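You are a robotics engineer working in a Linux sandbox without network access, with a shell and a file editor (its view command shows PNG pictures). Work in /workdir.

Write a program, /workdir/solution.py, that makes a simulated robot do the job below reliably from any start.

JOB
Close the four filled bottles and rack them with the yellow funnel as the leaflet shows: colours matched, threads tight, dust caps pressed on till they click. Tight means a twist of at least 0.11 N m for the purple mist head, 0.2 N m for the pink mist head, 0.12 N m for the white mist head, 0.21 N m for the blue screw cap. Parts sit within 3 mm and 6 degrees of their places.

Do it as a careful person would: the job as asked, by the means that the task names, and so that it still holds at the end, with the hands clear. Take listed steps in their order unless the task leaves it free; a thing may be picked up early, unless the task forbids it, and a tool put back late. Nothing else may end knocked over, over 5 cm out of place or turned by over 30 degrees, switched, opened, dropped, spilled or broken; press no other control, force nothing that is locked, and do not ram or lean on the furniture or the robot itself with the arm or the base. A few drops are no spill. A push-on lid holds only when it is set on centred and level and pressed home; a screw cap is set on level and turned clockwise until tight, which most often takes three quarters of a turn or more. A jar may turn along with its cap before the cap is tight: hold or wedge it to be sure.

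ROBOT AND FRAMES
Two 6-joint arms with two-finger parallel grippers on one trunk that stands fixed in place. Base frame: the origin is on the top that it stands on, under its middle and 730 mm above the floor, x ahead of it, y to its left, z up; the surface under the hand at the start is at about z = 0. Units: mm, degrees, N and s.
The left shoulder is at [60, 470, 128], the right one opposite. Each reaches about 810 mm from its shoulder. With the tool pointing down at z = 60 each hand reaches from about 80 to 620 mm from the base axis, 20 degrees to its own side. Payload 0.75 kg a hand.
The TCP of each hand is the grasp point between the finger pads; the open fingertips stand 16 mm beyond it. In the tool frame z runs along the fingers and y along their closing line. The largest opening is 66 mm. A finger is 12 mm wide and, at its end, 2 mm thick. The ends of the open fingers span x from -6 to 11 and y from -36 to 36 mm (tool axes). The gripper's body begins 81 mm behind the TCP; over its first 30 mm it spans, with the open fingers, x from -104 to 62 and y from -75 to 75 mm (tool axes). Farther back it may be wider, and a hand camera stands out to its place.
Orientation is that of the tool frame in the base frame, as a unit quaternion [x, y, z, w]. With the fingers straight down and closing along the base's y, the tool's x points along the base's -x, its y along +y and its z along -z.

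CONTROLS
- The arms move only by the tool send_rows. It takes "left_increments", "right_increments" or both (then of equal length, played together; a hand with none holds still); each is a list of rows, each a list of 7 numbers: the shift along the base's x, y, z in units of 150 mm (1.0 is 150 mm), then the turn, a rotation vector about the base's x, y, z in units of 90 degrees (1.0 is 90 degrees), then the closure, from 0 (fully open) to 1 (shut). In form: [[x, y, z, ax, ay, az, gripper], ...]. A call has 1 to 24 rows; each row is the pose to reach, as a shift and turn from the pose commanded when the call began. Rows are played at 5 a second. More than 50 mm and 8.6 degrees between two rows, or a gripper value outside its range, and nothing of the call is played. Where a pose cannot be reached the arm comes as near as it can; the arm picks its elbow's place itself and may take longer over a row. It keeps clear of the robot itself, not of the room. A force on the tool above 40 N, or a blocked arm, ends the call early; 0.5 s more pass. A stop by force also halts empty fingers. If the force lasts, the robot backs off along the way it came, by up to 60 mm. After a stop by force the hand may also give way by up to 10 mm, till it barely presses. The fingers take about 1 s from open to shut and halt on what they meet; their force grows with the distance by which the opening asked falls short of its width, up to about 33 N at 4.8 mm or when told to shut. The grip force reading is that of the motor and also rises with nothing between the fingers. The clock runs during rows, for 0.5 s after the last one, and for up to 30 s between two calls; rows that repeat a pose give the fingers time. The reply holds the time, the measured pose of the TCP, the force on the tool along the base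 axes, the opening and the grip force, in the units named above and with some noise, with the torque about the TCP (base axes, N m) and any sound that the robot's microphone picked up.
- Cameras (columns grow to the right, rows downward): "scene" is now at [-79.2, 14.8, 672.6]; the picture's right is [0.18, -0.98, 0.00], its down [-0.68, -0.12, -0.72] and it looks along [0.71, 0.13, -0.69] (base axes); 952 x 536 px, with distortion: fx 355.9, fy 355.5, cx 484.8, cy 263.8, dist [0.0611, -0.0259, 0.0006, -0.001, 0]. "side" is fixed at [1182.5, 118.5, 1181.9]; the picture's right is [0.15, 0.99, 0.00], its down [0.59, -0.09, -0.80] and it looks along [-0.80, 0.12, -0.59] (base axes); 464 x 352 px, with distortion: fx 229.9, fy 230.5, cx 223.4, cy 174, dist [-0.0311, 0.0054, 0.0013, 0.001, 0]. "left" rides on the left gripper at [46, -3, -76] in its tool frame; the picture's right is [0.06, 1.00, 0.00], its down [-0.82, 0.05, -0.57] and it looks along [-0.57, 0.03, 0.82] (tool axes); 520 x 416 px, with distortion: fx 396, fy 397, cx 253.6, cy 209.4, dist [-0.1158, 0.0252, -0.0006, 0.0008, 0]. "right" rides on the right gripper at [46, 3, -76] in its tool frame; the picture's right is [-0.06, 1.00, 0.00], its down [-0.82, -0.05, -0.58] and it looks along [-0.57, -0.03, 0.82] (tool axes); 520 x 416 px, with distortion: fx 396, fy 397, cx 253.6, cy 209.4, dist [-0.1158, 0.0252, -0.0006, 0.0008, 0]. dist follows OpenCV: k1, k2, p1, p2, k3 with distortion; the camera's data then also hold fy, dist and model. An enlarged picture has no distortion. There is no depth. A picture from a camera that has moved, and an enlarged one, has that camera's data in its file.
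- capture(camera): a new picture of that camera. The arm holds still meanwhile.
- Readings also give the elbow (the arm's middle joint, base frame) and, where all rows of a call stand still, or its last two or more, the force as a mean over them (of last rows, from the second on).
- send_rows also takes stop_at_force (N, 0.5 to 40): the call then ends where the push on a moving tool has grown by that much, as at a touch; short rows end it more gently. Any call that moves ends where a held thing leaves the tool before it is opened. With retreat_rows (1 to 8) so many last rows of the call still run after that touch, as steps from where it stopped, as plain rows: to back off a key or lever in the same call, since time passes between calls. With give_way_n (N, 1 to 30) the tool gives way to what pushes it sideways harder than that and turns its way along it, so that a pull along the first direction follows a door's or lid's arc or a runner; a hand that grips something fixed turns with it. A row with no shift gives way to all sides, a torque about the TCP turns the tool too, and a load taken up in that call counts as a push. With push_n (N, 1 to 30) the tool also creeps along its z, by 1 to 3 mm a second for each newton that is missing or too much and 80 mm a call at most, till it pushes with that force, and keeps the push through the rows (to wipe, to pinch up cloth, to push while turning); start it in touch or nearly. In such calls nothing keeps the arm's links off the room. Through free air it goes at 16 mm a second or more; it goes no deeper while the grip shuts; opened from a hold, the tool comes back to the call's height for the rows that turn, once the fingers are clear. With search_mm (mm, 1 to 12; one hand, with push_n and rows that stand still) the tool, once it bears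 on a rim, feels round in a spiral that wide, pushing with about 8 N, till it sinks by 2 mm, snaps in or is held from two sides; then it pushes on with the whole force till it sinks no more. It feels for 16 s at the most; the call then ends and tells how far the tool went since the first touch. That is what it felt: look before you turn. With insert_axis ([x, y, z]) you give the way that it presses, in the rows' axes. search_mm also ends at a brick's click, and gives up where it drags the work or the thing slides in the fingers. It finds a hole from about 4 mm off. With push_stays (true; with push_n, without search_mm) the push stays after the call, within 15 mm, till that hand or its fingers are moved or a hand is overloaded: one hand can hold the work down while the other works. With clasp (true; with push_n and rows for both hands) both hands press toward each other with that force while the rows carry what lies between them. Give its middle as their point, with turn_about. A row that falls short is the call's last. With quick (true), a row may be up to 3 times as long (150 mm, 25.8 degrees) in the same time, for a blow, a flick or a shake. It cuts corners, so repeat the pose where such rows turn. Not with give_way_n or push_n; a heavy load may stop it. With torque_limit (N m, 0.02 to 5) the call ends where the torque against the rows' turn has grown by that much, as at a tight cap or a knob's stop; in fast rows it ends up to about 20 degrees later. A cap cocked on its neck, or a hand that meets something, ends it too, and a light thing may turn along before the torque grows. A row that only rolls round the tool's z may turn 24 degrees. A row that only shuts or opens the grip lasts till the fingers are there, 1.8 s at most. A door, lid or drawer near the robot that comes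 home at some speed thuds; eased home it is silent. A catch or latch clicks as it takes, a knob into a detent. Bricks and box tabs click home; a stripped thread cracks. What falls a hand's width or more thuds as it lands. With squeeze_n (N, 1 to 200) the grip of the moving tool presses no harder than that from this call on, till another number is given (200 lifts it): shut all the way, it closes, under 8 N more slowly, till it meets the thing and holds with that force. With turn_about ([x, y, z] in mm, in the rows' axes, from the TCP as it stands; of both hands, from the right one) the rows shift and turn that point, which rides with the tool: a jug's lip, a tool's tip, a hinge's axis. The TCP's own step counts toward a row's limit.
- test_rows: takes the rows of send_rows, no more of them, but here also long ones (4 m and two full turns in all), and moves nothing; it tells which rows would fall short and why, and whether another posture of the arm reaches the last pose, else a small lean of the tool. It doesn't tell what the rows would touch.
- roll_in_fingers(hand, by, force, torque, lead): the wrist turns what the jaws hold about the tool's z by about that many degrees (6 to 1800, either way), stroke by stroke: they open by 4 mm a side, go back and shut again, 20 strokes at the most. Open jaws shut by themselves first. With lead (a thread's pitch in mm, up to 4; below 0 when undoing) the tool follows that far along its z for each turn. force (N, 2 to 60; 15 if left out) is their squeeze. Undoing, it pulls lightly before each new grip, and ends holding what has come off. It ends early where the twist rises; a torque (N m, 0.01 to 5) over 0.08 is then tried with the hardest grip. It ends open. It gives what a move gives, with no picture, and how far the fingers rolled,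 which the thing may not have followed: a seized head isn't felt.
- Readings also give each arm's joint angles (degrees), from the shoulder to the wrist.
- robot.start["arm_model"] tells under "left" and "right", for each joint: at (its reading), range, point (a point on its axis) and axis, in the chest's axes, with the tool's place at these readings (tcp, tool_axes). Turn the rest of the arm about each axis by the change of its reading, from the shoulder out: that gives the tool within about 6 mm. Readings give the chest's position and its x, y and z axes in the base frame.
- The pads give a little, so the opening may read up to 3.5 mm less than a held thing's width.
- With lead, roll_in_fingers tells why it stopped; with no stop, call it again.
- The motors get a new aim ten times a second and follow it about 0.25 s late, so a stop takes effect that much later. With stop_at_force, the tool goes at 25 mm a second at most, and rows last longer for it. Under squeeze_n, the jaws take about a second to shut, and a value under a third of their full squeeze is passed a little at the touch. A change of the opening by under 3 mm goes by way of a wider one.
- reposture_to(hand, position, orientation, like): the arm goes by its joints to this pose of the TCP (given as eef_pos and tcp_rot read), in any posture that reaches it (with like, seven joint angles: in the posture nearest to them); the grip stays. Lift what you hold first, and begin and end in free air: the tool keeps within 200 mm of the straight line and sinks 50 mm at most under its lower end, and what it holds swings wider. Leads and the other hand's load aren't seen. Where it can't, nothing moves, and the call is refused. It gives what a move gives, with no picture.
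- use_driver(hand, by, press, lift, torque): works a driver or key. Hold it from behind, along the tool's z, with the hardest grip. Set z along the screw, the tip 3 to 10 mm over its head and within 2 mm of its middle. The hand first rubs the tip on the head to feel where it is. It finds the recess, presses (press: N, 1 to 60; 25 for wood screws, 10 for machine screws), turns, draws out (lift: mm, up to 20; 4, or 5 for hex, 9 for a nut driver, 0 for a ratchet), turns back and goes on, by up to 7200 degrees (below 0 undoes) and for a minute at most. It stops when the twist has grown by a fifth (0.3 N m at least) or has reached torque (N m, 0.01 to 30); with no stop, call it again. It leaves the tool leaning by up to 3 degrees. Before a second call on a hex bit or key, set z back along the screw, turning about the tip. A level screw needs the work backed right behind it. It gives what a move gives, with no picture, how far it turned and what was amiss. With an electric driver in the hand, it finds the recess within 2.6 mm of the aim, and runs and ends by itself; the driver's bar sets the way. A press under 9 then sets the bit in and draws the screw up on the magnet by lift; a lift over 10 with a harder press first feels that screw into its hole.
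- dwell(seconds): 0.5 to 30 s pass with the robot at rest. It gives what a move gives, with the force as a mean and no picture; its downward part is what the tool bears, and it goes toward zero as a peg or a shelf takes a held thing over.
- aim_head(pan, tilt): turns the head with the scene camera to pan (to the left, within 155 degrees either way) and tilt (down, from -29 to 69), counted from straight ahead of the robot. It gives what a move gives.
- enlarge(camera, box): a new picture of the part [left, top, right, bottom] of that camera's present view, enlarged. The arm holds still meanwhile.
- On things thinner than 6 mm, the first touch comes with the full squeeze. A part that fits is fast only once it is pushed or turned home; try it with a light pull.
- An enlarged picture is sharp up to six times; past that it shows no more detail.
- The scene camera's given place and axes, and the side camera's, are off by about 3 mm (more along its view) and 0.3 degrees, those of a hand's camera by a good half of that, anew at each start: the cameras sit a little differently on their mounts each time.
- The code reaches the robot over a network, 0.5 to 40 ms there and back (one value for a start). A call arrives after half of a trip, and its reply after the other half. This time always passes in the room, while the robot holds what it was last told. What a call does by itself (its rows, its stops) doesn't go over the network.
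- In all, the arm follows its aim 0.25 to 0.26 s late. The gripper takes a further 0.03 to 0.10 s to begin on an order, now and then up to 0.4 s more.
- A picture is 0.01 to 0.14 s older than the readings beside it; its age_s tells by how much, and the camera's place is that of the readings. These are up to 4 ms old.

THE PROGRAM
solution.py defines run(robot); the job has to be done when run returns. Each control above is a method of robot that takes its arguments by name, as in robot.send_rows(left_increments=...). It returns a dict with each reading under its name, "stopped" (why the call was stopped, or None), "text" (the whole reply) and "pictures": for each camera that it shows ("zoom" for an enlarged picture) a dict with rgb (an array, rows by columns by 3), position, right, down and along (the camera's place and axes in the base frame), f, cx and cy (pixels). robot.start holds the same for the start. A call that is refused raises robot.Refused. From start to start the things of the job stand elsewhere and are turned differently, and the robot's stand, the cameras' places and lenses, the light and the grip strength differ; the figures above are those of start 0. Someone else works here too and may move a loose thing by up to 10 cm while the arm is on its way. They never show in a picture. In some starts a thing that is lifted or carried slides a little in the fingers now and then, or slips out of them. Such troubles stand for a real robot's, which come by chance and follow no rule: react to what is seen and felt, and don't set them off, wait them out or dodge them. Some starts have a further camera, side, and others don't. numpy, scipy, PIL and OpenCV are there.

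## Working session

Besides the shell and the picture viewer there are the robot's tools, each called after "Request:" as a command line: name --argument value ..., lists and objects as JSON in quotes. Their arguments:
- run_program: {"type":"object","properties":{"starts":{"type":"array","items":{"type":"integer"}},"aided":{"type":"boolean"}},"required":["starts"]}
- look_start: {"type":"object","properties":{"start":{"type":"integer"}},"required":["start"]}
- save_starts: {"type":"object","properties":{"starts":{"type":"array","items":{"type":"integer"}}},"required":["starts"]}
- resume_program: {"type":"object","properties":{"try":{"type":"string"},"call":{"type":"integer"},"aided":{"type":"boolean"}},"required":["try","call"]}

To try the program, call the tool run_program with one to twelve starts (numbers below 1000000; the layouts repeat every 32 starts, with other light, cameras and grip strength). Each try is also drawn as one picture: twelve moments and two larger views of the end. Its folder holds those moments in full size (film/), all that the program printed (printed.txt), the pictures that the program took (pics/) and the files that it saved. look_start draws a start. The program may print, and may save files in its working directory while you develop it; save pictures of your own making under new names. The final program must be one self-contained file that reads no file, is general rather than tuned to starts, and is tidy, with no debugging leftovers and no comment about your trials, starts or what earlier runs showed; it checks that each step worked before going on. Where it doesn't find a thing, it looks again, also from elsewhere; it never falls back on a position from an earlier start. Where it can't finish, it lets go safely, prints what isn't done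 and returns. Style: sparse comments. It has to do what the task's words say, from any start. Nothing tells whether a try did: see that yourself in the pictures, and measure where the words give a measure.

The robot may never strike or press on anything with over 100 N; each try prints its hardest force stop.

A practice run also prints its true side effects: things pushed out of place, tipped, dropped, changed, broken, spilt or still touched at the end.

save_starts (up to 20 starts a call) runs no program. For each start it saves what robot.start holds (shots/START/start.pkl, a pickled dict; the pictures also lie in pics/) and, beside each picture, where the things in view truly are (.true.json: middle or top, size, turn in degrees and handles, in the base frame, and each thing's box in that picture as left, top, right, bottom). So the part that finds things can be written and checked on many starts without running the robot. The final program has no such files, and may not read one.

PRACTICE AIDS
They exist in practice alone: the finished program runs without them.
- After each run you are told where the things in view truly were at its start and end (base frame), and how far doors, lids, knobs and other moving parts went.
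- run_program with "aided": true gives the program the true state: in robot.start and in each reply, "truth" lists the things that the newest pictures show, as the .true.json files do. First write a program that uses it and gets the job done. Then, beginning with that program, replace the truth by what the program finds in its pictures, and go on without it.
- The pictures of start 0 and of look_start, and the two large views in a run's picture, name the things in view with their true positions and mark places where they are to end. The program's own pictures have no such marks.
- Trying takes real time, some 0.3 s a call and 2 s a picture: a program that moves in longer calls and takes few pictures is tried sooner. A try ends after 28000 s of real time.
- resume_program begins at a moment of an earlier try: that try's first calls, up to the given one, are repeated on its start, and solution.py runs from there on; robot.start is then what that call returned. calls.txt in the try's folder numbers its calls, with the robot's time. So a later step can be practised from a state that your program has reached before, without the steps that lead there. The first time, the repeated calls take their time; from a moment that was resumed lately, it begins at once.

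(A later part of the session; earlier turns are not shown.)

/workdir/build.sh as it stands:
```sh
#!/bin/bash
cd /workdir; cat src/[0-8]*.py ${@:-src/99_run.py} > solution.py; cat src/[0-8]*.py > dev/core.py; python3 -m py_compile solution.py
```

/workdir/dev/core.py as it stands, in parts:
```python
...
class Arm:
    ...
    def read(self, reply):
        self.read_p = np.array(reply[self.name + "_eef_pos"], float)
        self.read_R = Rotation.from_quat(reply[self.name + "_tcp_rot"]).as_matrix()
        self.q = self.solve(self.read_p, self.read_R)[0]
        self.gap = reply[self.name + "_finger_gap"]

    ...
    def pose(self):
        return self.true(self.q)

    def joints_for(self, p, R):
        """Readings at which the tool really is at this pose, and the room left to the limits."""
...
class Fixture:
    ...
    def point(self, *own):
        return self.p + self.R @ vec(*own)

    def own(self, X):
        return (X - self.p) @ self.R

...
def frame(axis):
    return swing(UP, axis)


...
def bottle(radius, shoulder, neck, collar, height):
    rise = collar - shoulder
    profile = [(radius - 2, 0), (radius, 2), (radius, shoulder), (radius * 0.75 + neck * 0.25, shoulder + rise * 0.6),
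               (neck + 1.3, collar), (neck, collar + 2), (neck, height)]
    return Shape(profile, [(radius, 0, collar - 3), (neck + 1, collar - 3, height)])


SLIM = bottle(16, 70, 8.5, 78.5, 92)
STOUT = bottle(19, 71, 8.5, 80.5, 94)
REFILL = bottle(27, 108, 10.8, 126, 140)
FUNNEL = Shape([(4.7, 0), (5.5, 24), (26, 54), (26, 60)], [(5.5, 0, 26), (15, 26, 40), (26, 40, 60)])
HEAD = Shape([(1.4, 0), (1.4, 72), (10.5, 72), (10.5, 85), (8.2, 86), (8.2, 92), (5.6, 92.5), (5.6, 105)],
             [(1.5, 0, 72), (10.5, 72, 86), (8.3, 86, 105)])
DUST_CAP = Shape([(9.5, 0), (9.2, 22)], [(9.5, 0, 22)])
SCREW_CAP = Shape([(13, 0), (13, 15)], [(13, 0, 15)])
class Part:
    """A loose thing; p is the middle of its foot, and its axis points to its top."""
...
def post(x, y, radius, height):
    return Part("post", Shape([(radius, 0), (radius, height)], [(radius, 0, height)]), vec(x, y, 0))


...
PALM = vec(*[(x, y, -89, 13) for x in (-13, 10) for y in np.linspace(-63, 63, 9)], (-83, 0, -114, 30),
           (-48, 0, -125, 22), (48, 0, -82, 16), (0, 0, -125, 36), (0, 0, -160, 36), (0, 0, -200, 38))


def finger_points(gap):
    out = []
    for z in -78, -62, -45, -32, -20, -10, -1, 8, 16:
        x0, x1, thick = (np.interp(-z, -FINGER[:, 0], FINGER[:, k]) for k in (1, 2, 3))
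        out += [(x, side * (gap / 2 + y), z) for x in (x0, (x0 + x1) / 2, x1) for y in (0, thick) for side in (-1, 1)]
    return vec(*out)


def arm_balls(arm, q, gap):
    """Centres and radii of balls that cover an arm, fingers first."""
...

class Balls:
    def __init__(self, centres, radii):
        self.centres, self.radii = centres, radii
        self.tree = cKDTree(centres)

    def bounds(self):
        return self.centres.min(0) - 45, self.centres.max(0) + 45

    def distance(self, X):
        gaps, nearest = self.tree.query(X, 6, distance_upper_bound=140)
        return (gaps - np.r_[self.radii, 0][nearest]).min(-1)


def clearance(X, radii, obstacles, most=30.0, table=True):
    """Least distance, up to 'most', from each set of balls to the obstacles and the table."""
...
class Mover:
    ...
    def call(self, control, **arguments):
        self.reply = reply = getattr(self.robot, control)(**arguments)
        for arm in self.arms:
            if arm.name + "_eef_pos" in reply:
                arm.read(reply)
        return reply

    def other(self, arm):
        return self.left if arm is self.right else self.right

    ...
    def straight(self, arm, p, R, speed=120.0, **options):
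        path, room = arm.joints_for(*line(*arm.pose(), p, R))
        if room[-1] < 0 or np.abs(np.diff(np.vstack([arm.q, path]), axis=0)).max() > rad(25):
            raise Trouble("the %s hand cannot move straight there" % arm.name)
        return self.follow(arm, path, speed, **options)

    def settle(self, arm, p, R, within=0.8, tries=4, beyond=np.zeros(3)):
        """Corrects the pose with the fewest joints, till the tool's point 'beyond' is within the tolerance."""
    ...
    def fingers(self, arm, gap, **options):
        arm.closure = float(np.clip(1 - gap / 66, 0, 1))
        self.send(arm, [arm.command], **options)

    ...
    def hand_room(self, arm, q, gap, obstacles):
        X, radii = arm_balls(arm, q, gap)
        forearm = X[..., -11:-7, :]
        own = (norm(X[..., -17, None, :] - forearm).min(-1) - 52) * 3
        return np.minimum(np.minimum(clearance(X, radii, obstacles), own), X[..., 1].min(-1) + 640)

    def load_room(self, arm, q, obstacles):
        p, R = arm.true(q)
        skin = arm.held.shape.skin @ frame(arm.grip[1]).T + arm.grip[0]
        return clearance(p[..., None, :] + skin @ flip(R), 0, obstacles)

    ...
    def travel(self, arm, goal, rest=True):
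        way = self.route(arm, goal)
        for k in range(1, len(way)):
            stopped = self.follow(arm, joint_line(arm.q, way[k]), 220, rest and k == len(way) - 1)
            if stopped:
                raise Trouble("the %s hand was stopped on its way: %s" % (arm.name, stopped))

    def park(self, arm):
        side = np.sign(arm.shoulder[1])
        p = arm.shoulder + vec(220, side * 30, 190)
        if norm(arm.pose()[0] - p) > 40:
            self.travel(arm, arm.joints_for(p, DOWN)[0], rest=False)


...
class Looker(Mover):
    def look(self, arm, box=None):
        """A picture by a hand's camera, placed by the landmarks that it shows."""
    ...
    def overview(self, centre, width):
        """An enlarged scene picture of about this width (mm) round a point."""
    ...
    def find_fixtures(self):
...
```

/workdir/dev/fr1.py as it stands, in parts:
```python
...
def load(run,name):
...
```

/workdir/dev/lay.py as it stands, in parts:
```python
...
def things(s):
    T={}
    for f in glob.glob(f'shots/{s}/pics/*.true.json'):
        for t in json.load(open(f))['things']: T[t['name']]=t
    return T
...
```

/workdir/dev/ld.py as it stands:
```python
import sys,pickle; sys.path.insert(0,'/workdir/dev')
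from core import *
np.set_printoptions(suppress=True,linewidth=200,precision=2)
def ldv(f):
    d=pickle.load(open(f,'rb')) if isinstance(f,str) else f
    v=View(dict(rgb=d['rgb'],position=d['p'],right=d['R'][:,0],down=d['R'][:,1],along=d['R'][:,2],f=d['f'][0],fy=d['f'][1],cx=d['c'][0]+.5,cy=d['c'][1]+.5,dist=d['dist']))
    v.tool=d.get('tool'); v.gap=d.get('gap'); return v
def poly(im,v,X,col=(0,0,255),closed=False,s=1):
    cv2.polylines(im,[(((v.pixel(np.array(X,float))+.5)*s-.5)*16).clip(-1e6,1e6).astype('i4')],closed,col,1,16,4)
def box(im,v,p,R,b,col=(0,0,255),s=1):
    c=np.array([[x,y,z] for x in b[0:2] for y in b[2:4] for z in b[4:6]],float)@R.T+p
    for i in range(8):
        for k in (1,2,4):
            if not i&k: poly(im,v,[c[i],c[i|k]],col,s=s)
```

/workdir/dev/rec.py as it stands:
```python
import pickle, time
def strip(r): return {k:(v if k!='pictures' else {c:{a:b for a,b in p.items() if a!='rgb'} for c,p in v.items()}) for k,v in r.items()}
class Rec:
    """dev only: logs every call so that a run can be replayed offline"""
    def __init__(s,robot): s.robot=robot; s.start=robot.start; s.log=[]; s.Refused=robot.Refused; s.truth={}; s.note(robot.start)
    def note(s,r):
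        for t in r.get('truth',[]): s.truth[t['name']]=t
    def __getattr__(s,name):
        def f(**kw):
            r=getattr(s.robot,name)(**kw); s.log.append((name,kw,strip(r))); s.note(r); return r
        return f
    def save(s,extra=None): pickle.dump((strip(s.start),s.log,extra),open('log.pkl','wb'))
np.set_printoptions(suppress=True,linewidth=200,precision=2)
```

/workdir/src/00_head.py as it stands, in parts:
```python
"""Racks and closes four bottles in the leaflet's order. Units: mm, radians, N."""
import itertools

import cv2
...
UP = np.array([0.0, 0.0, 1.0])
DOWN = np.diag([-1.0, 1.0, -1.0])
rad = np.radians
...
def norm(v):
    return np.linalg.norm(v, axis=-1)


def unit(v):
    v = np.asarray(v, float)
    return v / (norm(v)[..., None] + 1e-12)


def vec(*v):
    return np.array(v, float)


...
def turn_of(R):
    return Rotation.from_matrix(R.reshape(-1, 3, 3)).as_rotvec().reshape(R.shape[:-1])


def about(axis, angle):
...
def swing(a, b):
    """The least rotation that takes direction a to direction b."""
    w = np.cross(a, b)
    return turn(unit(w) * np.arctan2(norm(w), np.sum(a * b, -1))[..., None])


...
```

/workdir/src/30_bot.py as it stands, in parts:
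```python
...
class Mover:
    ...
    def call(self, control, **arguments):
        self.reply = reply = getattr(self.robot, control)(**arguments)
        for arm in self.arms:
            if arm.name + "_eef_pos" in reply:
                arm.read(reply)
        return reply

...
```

```bash
cd /workdir && cat > src/50_hands.py <<'EOF'
# ---------------------------------------------------------------- picking and placing

Hold = collections.namedtuple("Hold", "low width depth cost")
Plan = collections.namedtuple("Plan", "cost arm hold tilt pick_yaw place_yaw")
# The fingertips reach down to 'low' on the part and 'depth' past its axis.
HOLDS = {SLIM: [Hold(52, 32, 12, 0), Hold(80, 18, 7, 6)], STOUT: [Hold(53, 38, 12, 0), Hold(82, 18, 7, 6)],
         REFILL: [Hold(90, 54, 12, 0), Hold(127.5, 22, 7, 6)], FUNNEL: [Hold(48, 52, 8, 0)],
         HEAD: [Hold(74.5, 21, 7, 0)], DUST_CAP: [Hold(6, 19, 7, 0)], SCREW_CAP: [Hold(3.5, 26, 6, 0)]}
YAWS = rad(np.arange(-180, 180, 10))


def grasp_pose(p, axis, hold, tilt, yaw):
    R = frame(axis) @ about(2, yaw) @ about(1, tilt) @ DOWN
    height = hold.low + hold.depth * np.cos(tilt) + 6 * np.abs(np.sin(tilt))
    return p + axis * np.asarray(height)[..., None] - R[..., 2] * (16 - hold.depth), R


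def opening(hold):
    return min(66, hold.width + 15)


class Handler(Looker):
    def pose_costs(self, arm, part, p, axis, hold, tilts, rise, back):
        """For each tilt and yaw, the cost of having the open hand round a part there, and of leaving."""
        tilt, yaw = np.meshgrid(tilts, YAWS, indexing="ij")
        at, R = grasp_pose(p, axis, hold, tilt.ravel(), yaw.ravel())
        places = np.array([at, at - R[..., 2] * back / 2, at - R[..., 2] * back, at + UP * rise / 2, at + UP * rise])
        q, room = arm.joints_for(places, np.broadcast_to(R, places.shape + (3,)))
        room = np.where(np.abs(q - q[0]).max(-1) < rad(60), room, -1).min(0)
        cost = np.full(len(at), np.inf)
        ok = np.flatnonzero(room > rad(2))
        if len(ok):
            X, radii = arm_balls(arm, q[0, ok], opening(hold))
            ok = ok[(clearance(X, radii, [Part("", part.shape, p, axis)], table=False) > 1)
                    & (X[..., 2].min(-1) > 1)]
        if len(ok):
            obstacles = self.obstacles(arm, [part])
            X, radii = arm_balls(arm, q[:, ok], opening(hold))
            X, radii = X[..., TIP_POINTS:, :], radii[TIP_POINTS:]
            tips = arm_balls(arm, q[:, ok], opening(hold))[0][..., :TIP_POINTS, :]
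            free = np.minimum(clearance(X, radii, obstacles), clearance(tips, 0, obstacles, table=False) + 3).min(0)
            free = np.minimum(free, arm_room(arm_balls(arm, q[:, ok], 0)[0]).min(0))
            cost[ok] = np.where(free > 3.5, 120 / np.maximum(free, 1) + 60 / np.degrees(room[ok]), np.inf)
        return cost.reshape(tilt.shape), q[0].reshape(tilt.shape + (6,))

    def rise_for(self, part):
        """How far a part has to be lifted to be free of a hole that it hangs in."""
        over_bar = np.abs(self.board.own(part.p)[0] - 40) < 10 and part.p[2] > 15
        return 104 - part.p[2] if over_bar else 25

    def plan(self, part, goal, rise, steepest=70, arms=None):
        """The best way for one hand to take a part and stand it upright at the goal, or None."""
        tilts = rad(np.arange(-steepest, steepest + 1, 10))
        plans = []
        for arm, hold in itertools.product(arms or self.arms, HOLDS[part.shape]):
            pick, pick_q = self.pose_costs(arm, part, part.p, part.axis, hold, tilts, self.rise_for(part), 45)
            if np.isfinite(pick).any():
                place, place_q = self.pose_costs(arm, part, goal, UP, hold, tilts, rise, 30)
                cost = (pick[:, :, None] + place[:, None] + norm(pick_q[:, :, None] - place_q[:, None]) * 1.5
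                        + (np.abs(tilts) * 8 + (tilts > 0.2) * 3)[:, None, None] + hold.cost)
                t, a, b = np.unravel_index(cost.argmin(), cost.shape)
                plans.append(Plan(cost[t, a, b], arm, hold, tilts[t], YAWS[a], YAWS[b]))
        return min((plan for plan in plans if np.isfinite(plan.cost)), key=lambda plan: plan.cost, default=None)

    def place_pose(self, arm, goal, R):
        """The tool pose, nearest to the orientation R, that stands the held part upright at the goal."""
        R = swing(R @ arm.grip[1], UP) @ R
        return goal - R @ arm.grip[0], R


EOF
python3 - <<'EOF'
s=open('/workdir/src/25_parts.py').read()
s=s.replace("for z in -78, -62, -45, -32, -20, -10, -1, 8, 16:","for z in 16, 8, -1, -10, -20, -32, -45, -62, -78:")
s=s.replace('''def finger_points(gap):''','''TIP_POINTS = 36


def finger_points(gap):''').replace("(0, 0, -200, 38))\n\n\nTIP","(0, 0, -200, 38))\nTIP")
s=s.replace('''class Balls:''','''def arm_room(X):
    """How clear the balls of an arm are of its own forearm and of the table's ends."""
    camera = (norm(X[..., -17, None, :] - X[..., -11:-7, :]).min(-1) - 52) * 3
    return np.minimum(camera, 640 - np.abs(X[..., 1]).max(-1))


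class Balls:''')
open('/workdir/src/25_parts.py','w').write(s)
s=open('/workdir/src/30_bot.py').read()
a=s.index("        forearm = X[..., -11:-7, :]"); b=s.index("    def load_room")
s=s[:a]+"        return np.minimum(clearance(X, radii, obstacles), arm_room(X))\n\n"+s[b:]
open('/workdir/src/30_bot.py','w').write(s)
s=open('/workdir/src/50_hands.py').read()
a=s.index("            X, radii = arm_balls(arm, q[:, ok], opening(hold))"); b=s.index("            cost[ok] =")
s=s[:a]+'''            X, radii = arm_balls(arm, q[:, ok], opening(hold))
            free = np.min([clearance(X[..., :TIP_POINTS, :], 0, obstacles, table=False) + 3, arm_room(X),
                           clearance(X[..., TIP_POINTS:, :], radii[TIP_POINTS:], obstacles)], (0, 1))
'''+s[b:]
open('/workdir/src/50_hands.py','w').write(s)
s=open('/workdir/src/00_head.py').read()
s=s.replace("import itertools\n","import collections\nimport itertools\n")
open('/workdir/src/00_head.py','w').write(s)
EOF
cat > dev/aid.py <<'EOF'
import pickle,time,base64
np.set_printoptions(suppress=True,linewidth=200,precision=2)
SHAPE_OF={'refill bottle':REFILL,'purple-banded bottle':SLIM,'pink-banded bottle':SLIM,'white-banded bottle':STOUT,'yellow funnel':FUNNEL,'blue screw cap':SCREW_CAP,
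 'purple mist head':HEAD,'pink mist head':HEAD,'white mist head':HEAD,'purple dust cap':DUST_CAP,'pink dust cap':DUST_CAP,'white dust cap':DUST_CAP}
HOLE={'refill':125,'purple':50,'pink':-12,'white':-78,'yellow':-140}
def fake_world(B,T,yb,off):
    for n,sh in SHAPE_OF.items():
        if n in T:
            t=T[n]; c=vec(*t['centre'])+off; ax=UP
            if t['tilt']>5 and 'bottle' in n: ax=about(1,-rad(t['tilt']))@UP
            if t['tilt']>60: ax=about(2,rad(t['yaw']))@vec(1,0,0)
            p=c-ax*sh.height/2
            if t['tilt']<=5: p[2]=t['foot_top_z'][0]
            B.parts[n]=Part(n,sh,p,ax)
    B.leaflet.place(vec(542,yb+20,0))
    B.furniture+=[post(444,yb-349,34,165),post(339,yb-333,18,115),post(282,yb-342,18,115),post(212,yb-315,20,115),post(220,350,20,115),post(330,345,40,115),post(449,185,80,15)]
EOF
./build.sh dev/rec.py dev/aid.py; cat dev/aid.py >> dev/core.py; cat > /tmp/a.py <<'EOF'
from ld import *
from lay import things
class R: pass
for s in map(int,sys.argv[1:]):
    r=R(); r.start=pickle.load(open(f'shots/{s}/start.pkl','rb')); B=Handler(r); T=things(s)
    yb=T['white mist head']['centre'][1] if 'white mist head' in T else T['purple mist head']['centre'][1]+55 if 'purple mist head' in T else T['pink mist head']['centre'][1]+110
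    B.rack.place(vec(210,yb,0)); B.board.place(vec(365,yb,0)); fake_world(B,T,yb,0)
    for a in B.arms: a.q=a.joints_for(a.shoulder+vec(220,np.sign(a.shoulder[1])*30,190),DOWN)[0]
    out=[]; t=time.time()
    for n in ['refill bottle','purple-banded bottle','pink-banded bottle','white-banded bottle','yellow funnel']:
        part=B.parts[n]; goal=B.rack.point(4,HOLE[n.split()[0].split('-')[0]],6 if 'bottle' in n else 6)
        pl=B.plan(part,goal,36); out.append('None' if pl is None else '%s%d t%d c%d'%(pl.arm.name[0],pl.hold.low,round(np.degrees(pl.tilt)),pl.cost)); part.p=goal; part.axis=UP
    print(s,yb,' | '.join(out),'%.1f'%(time.time()-t))
EOF
./py /tmp/a.py $(seq 0 31)
```

```text
0 -90.0 l90 t0 c11 | l52 t10 c20 | r52 t-10 c15 | r53 t-20 c18 | r48 t0 c12 5.2
1 -140.0 r90 t-10 c13 | r52 t-20 c16 | r52 t0 c14 | r53 t-40 c21 | r48 t10 c17 5.4
2 -149.0 r90 t-10 c14 | r52 t-20 c18 | r52 t0 c13 | r53 t-40 c22 | r48 t0 c12 4.9
3 -90.0 l90 t-10 c12 | r52 t-10 c15 | l52 t-20 c18 | r53 t0 c11 | r48 t0 c15 4.6
4 -140.0 l90 t-10 c14 | r52 t-10 c17 | r52 t-60 c29 | r53 t-30 c19 | r48 t0 c16 4.9
5 -140.0 r90 t0 c11 | r52 t-40 c21 | r52 t-10 c16 | r53 t-20 c17 | r48 t0 c16 5.0
6 -190.0 r90 t-30 c17 | r52 t10 c14 | r52 t0 c14 | r53 t0 c14 | r48 t0 c12 4.7
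7 -140.0 r90 t0 c11 | r52 t10 c17 | r52 t0 c12 | r53 t-20 c17 | r48 t0 c13 5.0
8 -140.0 l90 t0 c12 | r52 t-20 c16 | r52 t0 c12 | r53 t-10 c18 | r48 t10 c17 5.0
9 -140.0 l90 t-10 c14 | r52 t-10 c14 | r52 t-60 c53 | r53 t-40 c21 | r48 t10 c20 5.6
10 -140.0 l90 t0 c12 | r52 t-30 c19 | r52 t0 c12 | r53 t0 c12 | r48 t0 c16 5.6
11 -140.0 r90 t0 c12 | r52 t-10 c15 | r52 t60 c38 | r53 t-20 c18 | r48 t0 c12 4.7
12 -90.0 r90 t-20 c14 | l52 t10 c20 | l52 t-20 c17 | r53 t-40 c23 | r48 t10 c15 4.6
13 -140.0 r90 t0 c11 | r52 t-10 c14 | r52 t-10 c16 | r53 t-40 c22 | r48 t0 c12 5.2
14 -90.0 r90 t0 c13 | r52 t-40 c23 | l52 t-20 c16 | r53 t0 c16 | r48 t10 c18 6.1
15 -140.0 r90 t-10 c14 | r52 t10 c16 | r80 t0 c27 | r53 t0 c11 | r48 t-20 c18 5.6
16 -190.0 r90 t-10 c13 | r52 t10 c15 | r52 t0 c13 | r53 t0 c15 | r48 t0 c14 5.9
17 -90.0 l90 t-30 c18 | l52 t0 c16 | r52 t-10 c15 | r53 t-30 c23 | r48 t0 c12 5.2
18 -140.0 r90 t-20 c16 | r52 t-40 c21 | r52 t-40 c21 | r53 t0 c13 | r48 t0 c12 4.7
19 -140.0 r90 t-10 c13 | r52 t-10 c15 | r52 t0 c12 | r53 t-40 c23 | r48 t0 c12 4.4
20 -140.0 r90 t-30 c17 | r52 t10 c14 | r52 t-40 c23 | r53 t0 c15 | r48 t0 c14 5.1
21 -140.0 r90 t-10 c14 | r52 t-40 c21 | r52 t-30 c19 | r53 t10 c15 | r48 t0 c14 6.7
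22 -140.0 r90 t0 c11 | r52 t10 c14 | r52 t-40 c23 | r53 t-30 c19 | r48 t0 c15 6.4
23 -140.0 l90 t-10 c14 | r52 t0 c17 | r52 t0 c17 | r53 t-10 c16 | r48 t0 c13 6.4
24 -140.0 l90 t-10 c12 | r52 t-30 c19 | r52 t-10 c15 | r53 t0 c16 | r48 t0 c14 5.9
25 -140.0 l90 t-20 c16 | r52 t10 c16 | r52 t-10 c14 | r53 t-30 c19 | r48 t0 c12 6.0
26 -190.0 r90 t-10 c15 | r52 t10 c16 | r52 t0 c16 | r53 t0 c12 | r48 t10 c19 5.8
27 -140.0 l90 t0 c12 | r52 t10 c18 | r52 t0 c11 | r53 t-10 c15 | r48 t0 c14 5.6
28 -140.0 l90 t-10 c13 | r52 t10 c15 | r52 t-30 c20 | r53 t-30 c20 | r48 t0 c12 6.5
29 -190.0 r90 t0 c11 | r52 t-30 c19 | r52 t0 c14 | r53 t0 c11 | r48 t0 c12 6.8
30 -140.0 l90 t-10 c13 | r52 t10 c15 | r52 t-20 c17 | r53 t-40 c21 | r48 t0 c13 6.9
31 -140.0 r90 t-10 c13 | r52 t-10 c14 | r52 t-30 c19 | r53 t-60 c35 | r48 t0 c16 6.9
```

```bash
cd /workdir && cat > dev/x4.py <<'EOF'
def keep(v,name): pickle.dump(dict(rgb=v.rgb,p=v.p,R=v.R,f=v.f,c=v.c,dist=v.dist,tool=getattr(v,'tool',None),gap=getattr(v,'gap',None)),open(name+'.pkl','wb'))
class X(Handler):
    def say(s,*a): print('%.0f #%d'%(s.reply['t'],len(s.robot.log)),*a,file=s.f,flush=True)
    def st(s,arm,tag,p=None,R=None):
        P,RR=arm.pose(); r=s.reply
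        s.say(tag,'at',P if p is None else 'miss %s'%(P-p),'' if R is None else np.degrees(turn_of(RR@R.T)),'F',r[arm.name+'_wrist_force'],'T',r[arm.name+'_torque'],'gap',arm.gap,r[arm.name+'_gripper_force'],r['stopped'] or '',s.extra())
    def extra(s):
        known=('t:','left','right','chest','head pan')
        return ' / '.join(l for l in s.reply['text'].split('\n') if not l.startswith(known))
    def tr(s,part):
        t={x['name']:x for x in s.reply.get('truth',[])}.get(part.name)
        return None if t is None else (vec(*t['centre'])+s.off,t['tilt'],t['yaw'])
    def snap(s,arm,tag,part):
        v=s.look(arm); v.gap=arm.gap; keep(v,'%03d_%s'%(len(s.robot.log),tag)); s.say(' look',tag,v.fit,'truth',s.tr(part),'mine',s.mid(arm,part)); return v
    def mid(s,arm,part):
        if arm.held is part:
            p,R=arm.pose(); return p+R@(arm.grip[0]+arm.grip[1]*part.shape.height/2)
        return part.at(part.shape.height/2)
    def zoom(s,c,tag,w=200):
        v=s.overview(c,w); keep(v,'%03d_%s'%(len(s.robot.log),tag)); return v
    def pick(s,part,pl,force=20):
        arm=pl.arm; p,R=grasp_pose(part.p,part.axis,pl.hold,pl.tilt,pl.pick_yaw)
        s.say('PICK',part.name,arm.name,pl.hold,np.degrees([pl.tilt,pl.pick_yaw,pl.place_yaw]))
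        s.park(s.other(arm)); arm.closure=1-opening(pl.hold)/66
        s.travel(arm,arm.joints_for(p-R[:,2]*45,R)[0]); s.st(arm,'pre',p-R[:,2]*45,R)
        s.snap(arm,'pre',part)
        s.straight(arm,p-R[:,2]*25,R); s.st(arm,'25',p-R[:,2]*25,R)
        s.settle(arm,p-R[:,2]*25,R,1.5); s.st(arm,'25s',p-R[:,2]*25,R)
        s.straight(arm,p-R[:,2]*3,R,60); s.st(arm,'3',p-R[:,2]*3,R)
        s.settle(arm,p,R); s.st(arm,'0s',p,R)
        s.fingers(arm,0,squeeze_n=force); s.st(arm,'shut',p,R)
        P,RR=arm.pose(); foot=RR.T@(part.p-P); ax=RR.T@part.axis; s.say(' grip',foot,ax); foot[1]=0; ax[1]=0
        arm.held=part; arm.grip=foot,unit(ax)
        s.straight(arm,P+UP*s.rise_for(part),RR,80); s.st(arm,'lifted',P+UP*s.rise_for(part),RR)
        s.snap(arm,'held',part)
    def hover(s,part,pl,goal,rise):
        arm=pl.arm; p,R=s.place_pose(arm,goal,grasp_pose(goal,UP,pl.hold,pl.tilt,pl.place_yaw)[1])
        s.travel(arm,arm.joints_for(p+UP*(rise+12),R)[0]); s.st(arm,'over',p+UP*(rise+12),R)
        s.snap(arm,'over',part); p,R=s.place_pose(arm,goal,R)
        s.straight(arm,p+UP*rise,R); s.st(arm,'hover',p+UP*rise,R)
        s.settle(arm,p+UP*rise,R,0.7,beyond=arm.grip[0]); s.st(arm,'hover s',p+UP*rise,R)
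        s.zoom(goal+UP*50,'hov'); s.say('truth',s.tr(part),'mine',s.mid(arm,part))
        return p,R
    def release(s,part,pl,goal):
        arm=pl.arm; s.fingers(arm,opening(pl.hold)); s.st(arm,'open'); arm.held=None; part.p=goal; part.axis=UP
        P,RR=arm.pose(); s.straight(arm,P-RR[:,2]*(45 if part.shape.height>80 else 30),RR); s.snap(arm,'done',part)
    def begin(s):
        L,A=s.left,s.right; s.f=open('out.txt','w')
        s.straight(L,vec(330,400,300),DOWN,200,rest=False); s.straight(A,vec(280,-500,330),DOWN,200,rest=False)
        v,sh=s.find_fixtures(); yb=round((s.rack.p[1]+90)/50)*50-90; s.off=(s.rack.p+s.board.p)/2-(287.5,yb,0); s.say(sh,s.rack.pose,s.board.pose,s.off)
        fake_world(s,s.robot.truth,yb,s.off)
        for P,yaw,tilt in [((230,-280,300),60,5),((330,-200,280),100,10),((260,-100,260),20,10)]:
            s.travel(A,A.joints_for(vec(*P),about(2,rad(yaw))@about(1,rad(-tilt))@DOWN)[0]); v=s.look(A); s.say(v.fit)
        fake_world(s,s.robot.truth,yb,s.off)
    def dump(s):
        r,f=s.robot,s.f; s.robot=s.f=None; rep=s.reply; s.reply=None; sc=s.scene; rgb=sc.rgb,sc.grey,sc.blocked; sc.rgb=sc.grey=sc.blocked=None
        pickle.dump(s.__dict__,open('state%03d.pkl'%len(r.log),'wb')); s.robot,s.f,s.reply=r,f,rep; sc.rgb,sc.grey,sc.blocked=rgb
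def run(robot):
    robot=Rec(robot); B=X(robot)
    try:
        B.begin()
        for n in ['refill bottle','white-banded bottle','yellow funnel']:
            part=B.parts[n]; goal=B.rack.point(4,HOLE[n.split()[0].split('-')[0]],6)
            pl=B.plan(part,goal,42,arms=[B.right]); arm=pl.arm; B.pick(part,pl,20 if 'bottle' in n else 10)
            p,R=B.hover(part,pl,goal,30)
            for h in (22,14,6,2,-2,-5):
                B.straight(arm,p+UP*h,R,40,free=False); B.st(arm,'down %d'%h,p+UP*h,R)
            B.release(part,pl,goal)
        part=B.parts['white mist head']; bottle=B.parts['white-banded bottle']; goal=bottle.at(94-72)
        B.parts.pop(bottle.name); pl=B.plan(part,goal,84,0,[B.right]); B.parts[bottle.name]=bottle; arm=pl.arm
        B.pick(part,pl,20); p,R=B.hover(part,pl,goal,77)
        for h in (60,30,6):
            B.straight(arm,p+UP*h,R,60); B.st(arm,'down %d'%h,p+UP*h,R)
        B.settle(arm,p+UP*4,R); B.st(arm,'s',p+UP*4,R); B.zoom(goal+UP*60,'neck',120); B.snap(arm,'neck',part)
        B.say('ROBOT',[m for m in dir(robot.robot) if m[0]!='_'])
        for h in (0,-3,-6,-9,-12,-15):
            B.straight(arm,p+UP*h,R,40,free=False); B.st(arm,'down %d'%h,p+UP*h,R)
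        B.zoom(goal+UP*60,'on',120); B.say(B.tr(part),B.tr(bottle))
        for k in range(3):
            B.call('roll_in_fingers',hand='right',by=240,force=15,torque=0.16,lead=2.0); B.st(arm,'rolled',p,R)
            B.zoom(goal+UP*60,'roll',120); B.say(B.tr(part),B.tr(bottle))
    except Exception as e:
        import traceback; traceback.print_exc(file=B.f)
    B.f.close(); robot.save()
EOF
./build.sh dev/rec.py dev/aid.py dev/x4.py
```

```text
(no output)
```

Request:
run_program --starts '[29]' --aided true

```text
start 29: the program ran to its end; ended at 7 s after 6 calls; force stops 0; side effects: none; picture: runs/010_start29/film.png
truly, at the start (base frame, mm): yellow funnel middle [320.0, -387.0, 38.0], turned -160.0 degrees; purple-banded bottle middle [251.0, 139.0, 46.0], turned 173.0 degrees; pink-banded bottle middle [183.0, 57.0, 46.0], turned -150.0 degrees; white-banded bottle middle [313.0, -215.0, 55.0], turned -174.0 degrees; refill bottle middle [492.0, -290.0, 70.0], turned 92.0 degrees; purple mist head middle [405.0, -245.0, 74.0], turned -90.0 degrees; purple dust cap middle [337.0, -53.0, 19.0], turned 63.0 degrees; pink mist head middle [405.0, -300.0, 74.0], turned -90.0 degrees; pink dust cap middle [494.0, -372.0, 11.0], turned 134.0 degrees; white mist head middle [405.0, -190.0, 74.0], turned -90.0 degrees; blue screw cap middle [392.0, -135.0, 16.0], turned 75.0 degrees; white spray button middle [213.0, -505.0, 109.0], slid to -0.0 (shut 0.0, open 5.0); pink spray button middle [282.0, -531.0, 107.0], slid to -0.0 (shut 0.0, open 5.0); white spray head middle [213.0, -505.0, 77.0], turned 70.0 degrees; purple spray button middle [339.0, -523.0, 107.0], slid to -0.0 (shut 0.0, open 5.0); pink spray head middle [282.0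, -531.0, 75.0], turned -140.0 degrees
truly, at the end (base frame, mm): yellow funnel middle [320.0, -387.0, 38.0], turned -160.0 degrees; purple-banded bottle middle [251.0, 139.0, 46.0], turned 173.0 degrees; pink-banded bottle middle [183.0, 57.0, 46.0], turned -150.0 degrees; white-banded bottle middle [313.0, -215.0, 55.0], turned -174.0 degrees; refill bottle middle [492.0, -290.0, 70.0], turned 92.0 degrees; purple mist head middle [405.0, -245.0, 74.0], turned -90.0 degrees; purple dust cap middle [337.0, -53.0, 19.0], turned 63.0 degrees; pink mist head middle [405.0, -300.0, 74.0], turned -90.0 degrees; pink dust cap middle [494.0, -372.0, 11.0], turned 134.0 degrees; white mist head middle [405.0, -190.0, 74.0], turned -90.0 degrees; white dust cap middle [266.0, -95.0, 10.0], turned -93.0 degrees; blue screw cap middle [392.0, -135.0, 16.0], turned 75.0 degrees; green spray button middle [330.0, 320.0, 109.0], slid to -0.0 (shut 0.0, open 5.0); green spray head middle [330.0, 320.0, 77.0], turned -120.0 degrees; pink spray button middle [282.0, -531.0, 107.0], slid to -0.0 (shut 0.0, open 5.0); white spray button middle [213.0, -505.0, 109.0], slid to -0.0 (shut 0.0, open 5.0)
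truly, parts that move: white spray button slides from 0 (shut) to 5 (open) mm: -0 at the start, -0 to -0 on the way, -0 at the end; pink spray button slides from 0 (shut) to 5 (open) mm: -0 at the start, -0 to -0 on the way, -0 at the end; purple spray button slides from 0 (shut) to 5 (open) mm: -0 at the start, -0 to -0 on the way, -0 at the end; green spray button slides from 0 (shut) to 5 (open) mm: -0 at the start, -0 to -0 on the way, -0 at the end
```

```bash
cd /workdir && cat runs/010_start29/out.txt
```

```text
Traceback (most recent call last):
  File "solution.py", line 979, in run
    B.begin()
    ~~~~~~~^^
  File "solution.py", line 968, in begin
    v,sh=s.find_fixtures(); yb=round((s.rack.p[1]+90)/50)*50-90; s.off=(s.rack.p+s.board.p)/2-(287.5,yb,0); s.say(sh,s.rack.pose,s.board.pose,s.off)
                                                                                                            ~~~~~^^^^^^^^^^^^^^^^^^^^^^^^^^^^^^^^^^^
  File "solution.py", line 921, in say
    def say(s,*a): print('%.0f #%d'%(s.reply['t'],len(s.robot.log)),*a,file=s.f,flush=True)
                                     ~~~~~~~^^^^^
KeyError: 't'
```

```bash
cd /workdir && python3 - <<'EOF'
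s=open('src/30_bot.py').read()
s=s.replace('''        self.reply = reply = getattr(self.robot, control)(**arguments)
        for arm in self.arms:
            if arm.name + "_eef_pos" in reply:
                arm.read(reply)
''','''        reply = getattr(self.robot, control)(**arguments)
        self.reply = {**self.reply, **reply}
        for arm in self.arms:
            arm.read(self.reply)
''')
open('src/30_bot.py','w').write(s)
EOF
./build.sh dev/rec.py dev/aid.py dev/x4.py
```

```text
(no output)
```

Request:
run_program --starts '[29]' --aided true

```text
start 29: the program ran to its end; ended at 263 s after 134 calls; force stops 0; side effects: none; picture: runs/011_start29/film.png
truly, at the start (base frame, mm): yellow funnel middle [320.0, -387.0, 38.0], turned -160.0 degrees; purple-banded bottle middle [251.0, 139.0, 46.0], turned 173.0 degrees; pink-banded bottle middle [183.0, 57.0, 46.0], turned -150.0 degrees; white-banded bottle middle [313.0, -215.0, 55.0], turned -174.0 degrees; refill bottle middle [492.0, -290.0, 70.0], turned 92.0 degrees; purple mist head middle [405.0, -245.0, 74.0], turned -90.0 degrees; purple dust cap middle [337.0, -53.0, 19.0], turned 63.0 degrees; pink mist head middle [405.0, -300.0, 74.0], turned -90.0 degrees; pink dust cap middle [494.0, -372.0, 11.0], turned 134.0 degrees; white mist head middle [405.0, -190.0, 74.0], turned -90.0 degrees; blue screw cap middle [392.0, -135.0, 16.0], turned 75.0 degrees; white spray button middle [213.0, -505.0, 109.0], slid to -0.0 (shut 0.0, open 5.0); pink spray button middle [282.0, -531.0, 107.0], slid to -0.0 (shut 0.0, open 5.0); white spray head middle [213.0, -505.0, 77.0], turned 70.0 degrees; purple spray button middle [339.0, -523.0, 107.0], slid to -0.0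 (shut 0.0, open 5.0); pink spray head middle [282.0, -531.0, 75.0], turned -140.0 degrees
truly, at the end (base frame, mm): yellow funnel middle [215.0, -331.0, 40.0], turned -115.0 degrees; purple-banded bottle middle [251.0, 139.0, 46.0], turned 173.0 degrees; pink-banded bottle middle [183.0, 57.0, 46.0], turned -150.0 degrees; white-banded bottle middle [214.0, -269.0, 55.0], turned -82.0 degrees; refill bottle middle [214.0, -64.0, 78.0], turned 137.0 degrees; purple mist head middle [405.0, -245.0, 74.0], turned -90.0 degrees; purple dust cap middle [337.0, -53.0, 19.0], turned 63.0 degrees; pink mist head middle [405.0, -300.0, 74.0], turned -90.0 degrees; pink dust cap middle [494.0, -372.0, 11.0], turned 134.0 degrees; white mist head middle [214.0, -269.0, 75.0], turned -77.0 degrees; blue screw cap middle [392.0, -135.0, 16.0], turned 75.0 degrees; bottle rack middle [210.0, -190.0, 16.0], turned -90.0 degrees; sprayer board middle [365.0, -190.0, 47.0], turned -90.0 degrees; white spray button middle [213.0, -505.0, 109.0], slid to -0.0 (shut 0.0, open 5.0); white spray head middle [213.0, -505.0, 77.0], turned 70.0 degrees; white-topped spray bottle middle [213.0, -505.0, 47.0], turned 70.0 degrees
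truly, parts that move: white spray button slides from 0 (shut) to 5 (open) mm: -0 at the start, -0 to -0 on the way, -0 at the end; pink spray button slides from 0 (shut) to 5 (open) mm: -0 at the start, -0 to -0 on the way, -0 at the end; purple spray button slides from 0 (shut) to 5 (open) mm: -0 at the start, -0 to -0 on the way, -0 at the end; green spray button slides from 0 (shut) to 5 (open) mm: -0 at the start, -0 to -0 on the way, -0 at the end; blue spray button slides from 0 (shut) to 5 (open) mm: -0 at the start, -0 to -0 on the way, -0 at the end; flip lid of the solution bottle turns from 0 (shut) to 150 (open) degrees: -0 at the start, -0 to -0 on the way, -0 at the end; dip tube of the white head turns from -32 (shut) to 32 (open) degrees: -0.1 at the start, -0.1 to -0.1 on the way, -0.1 at the end; dip tube of the purple head turns from -32 (shut) to 32 (open) degrees: -0.1 at the start, -0.1 to -0.1 on the way, -0.1 at the end
```

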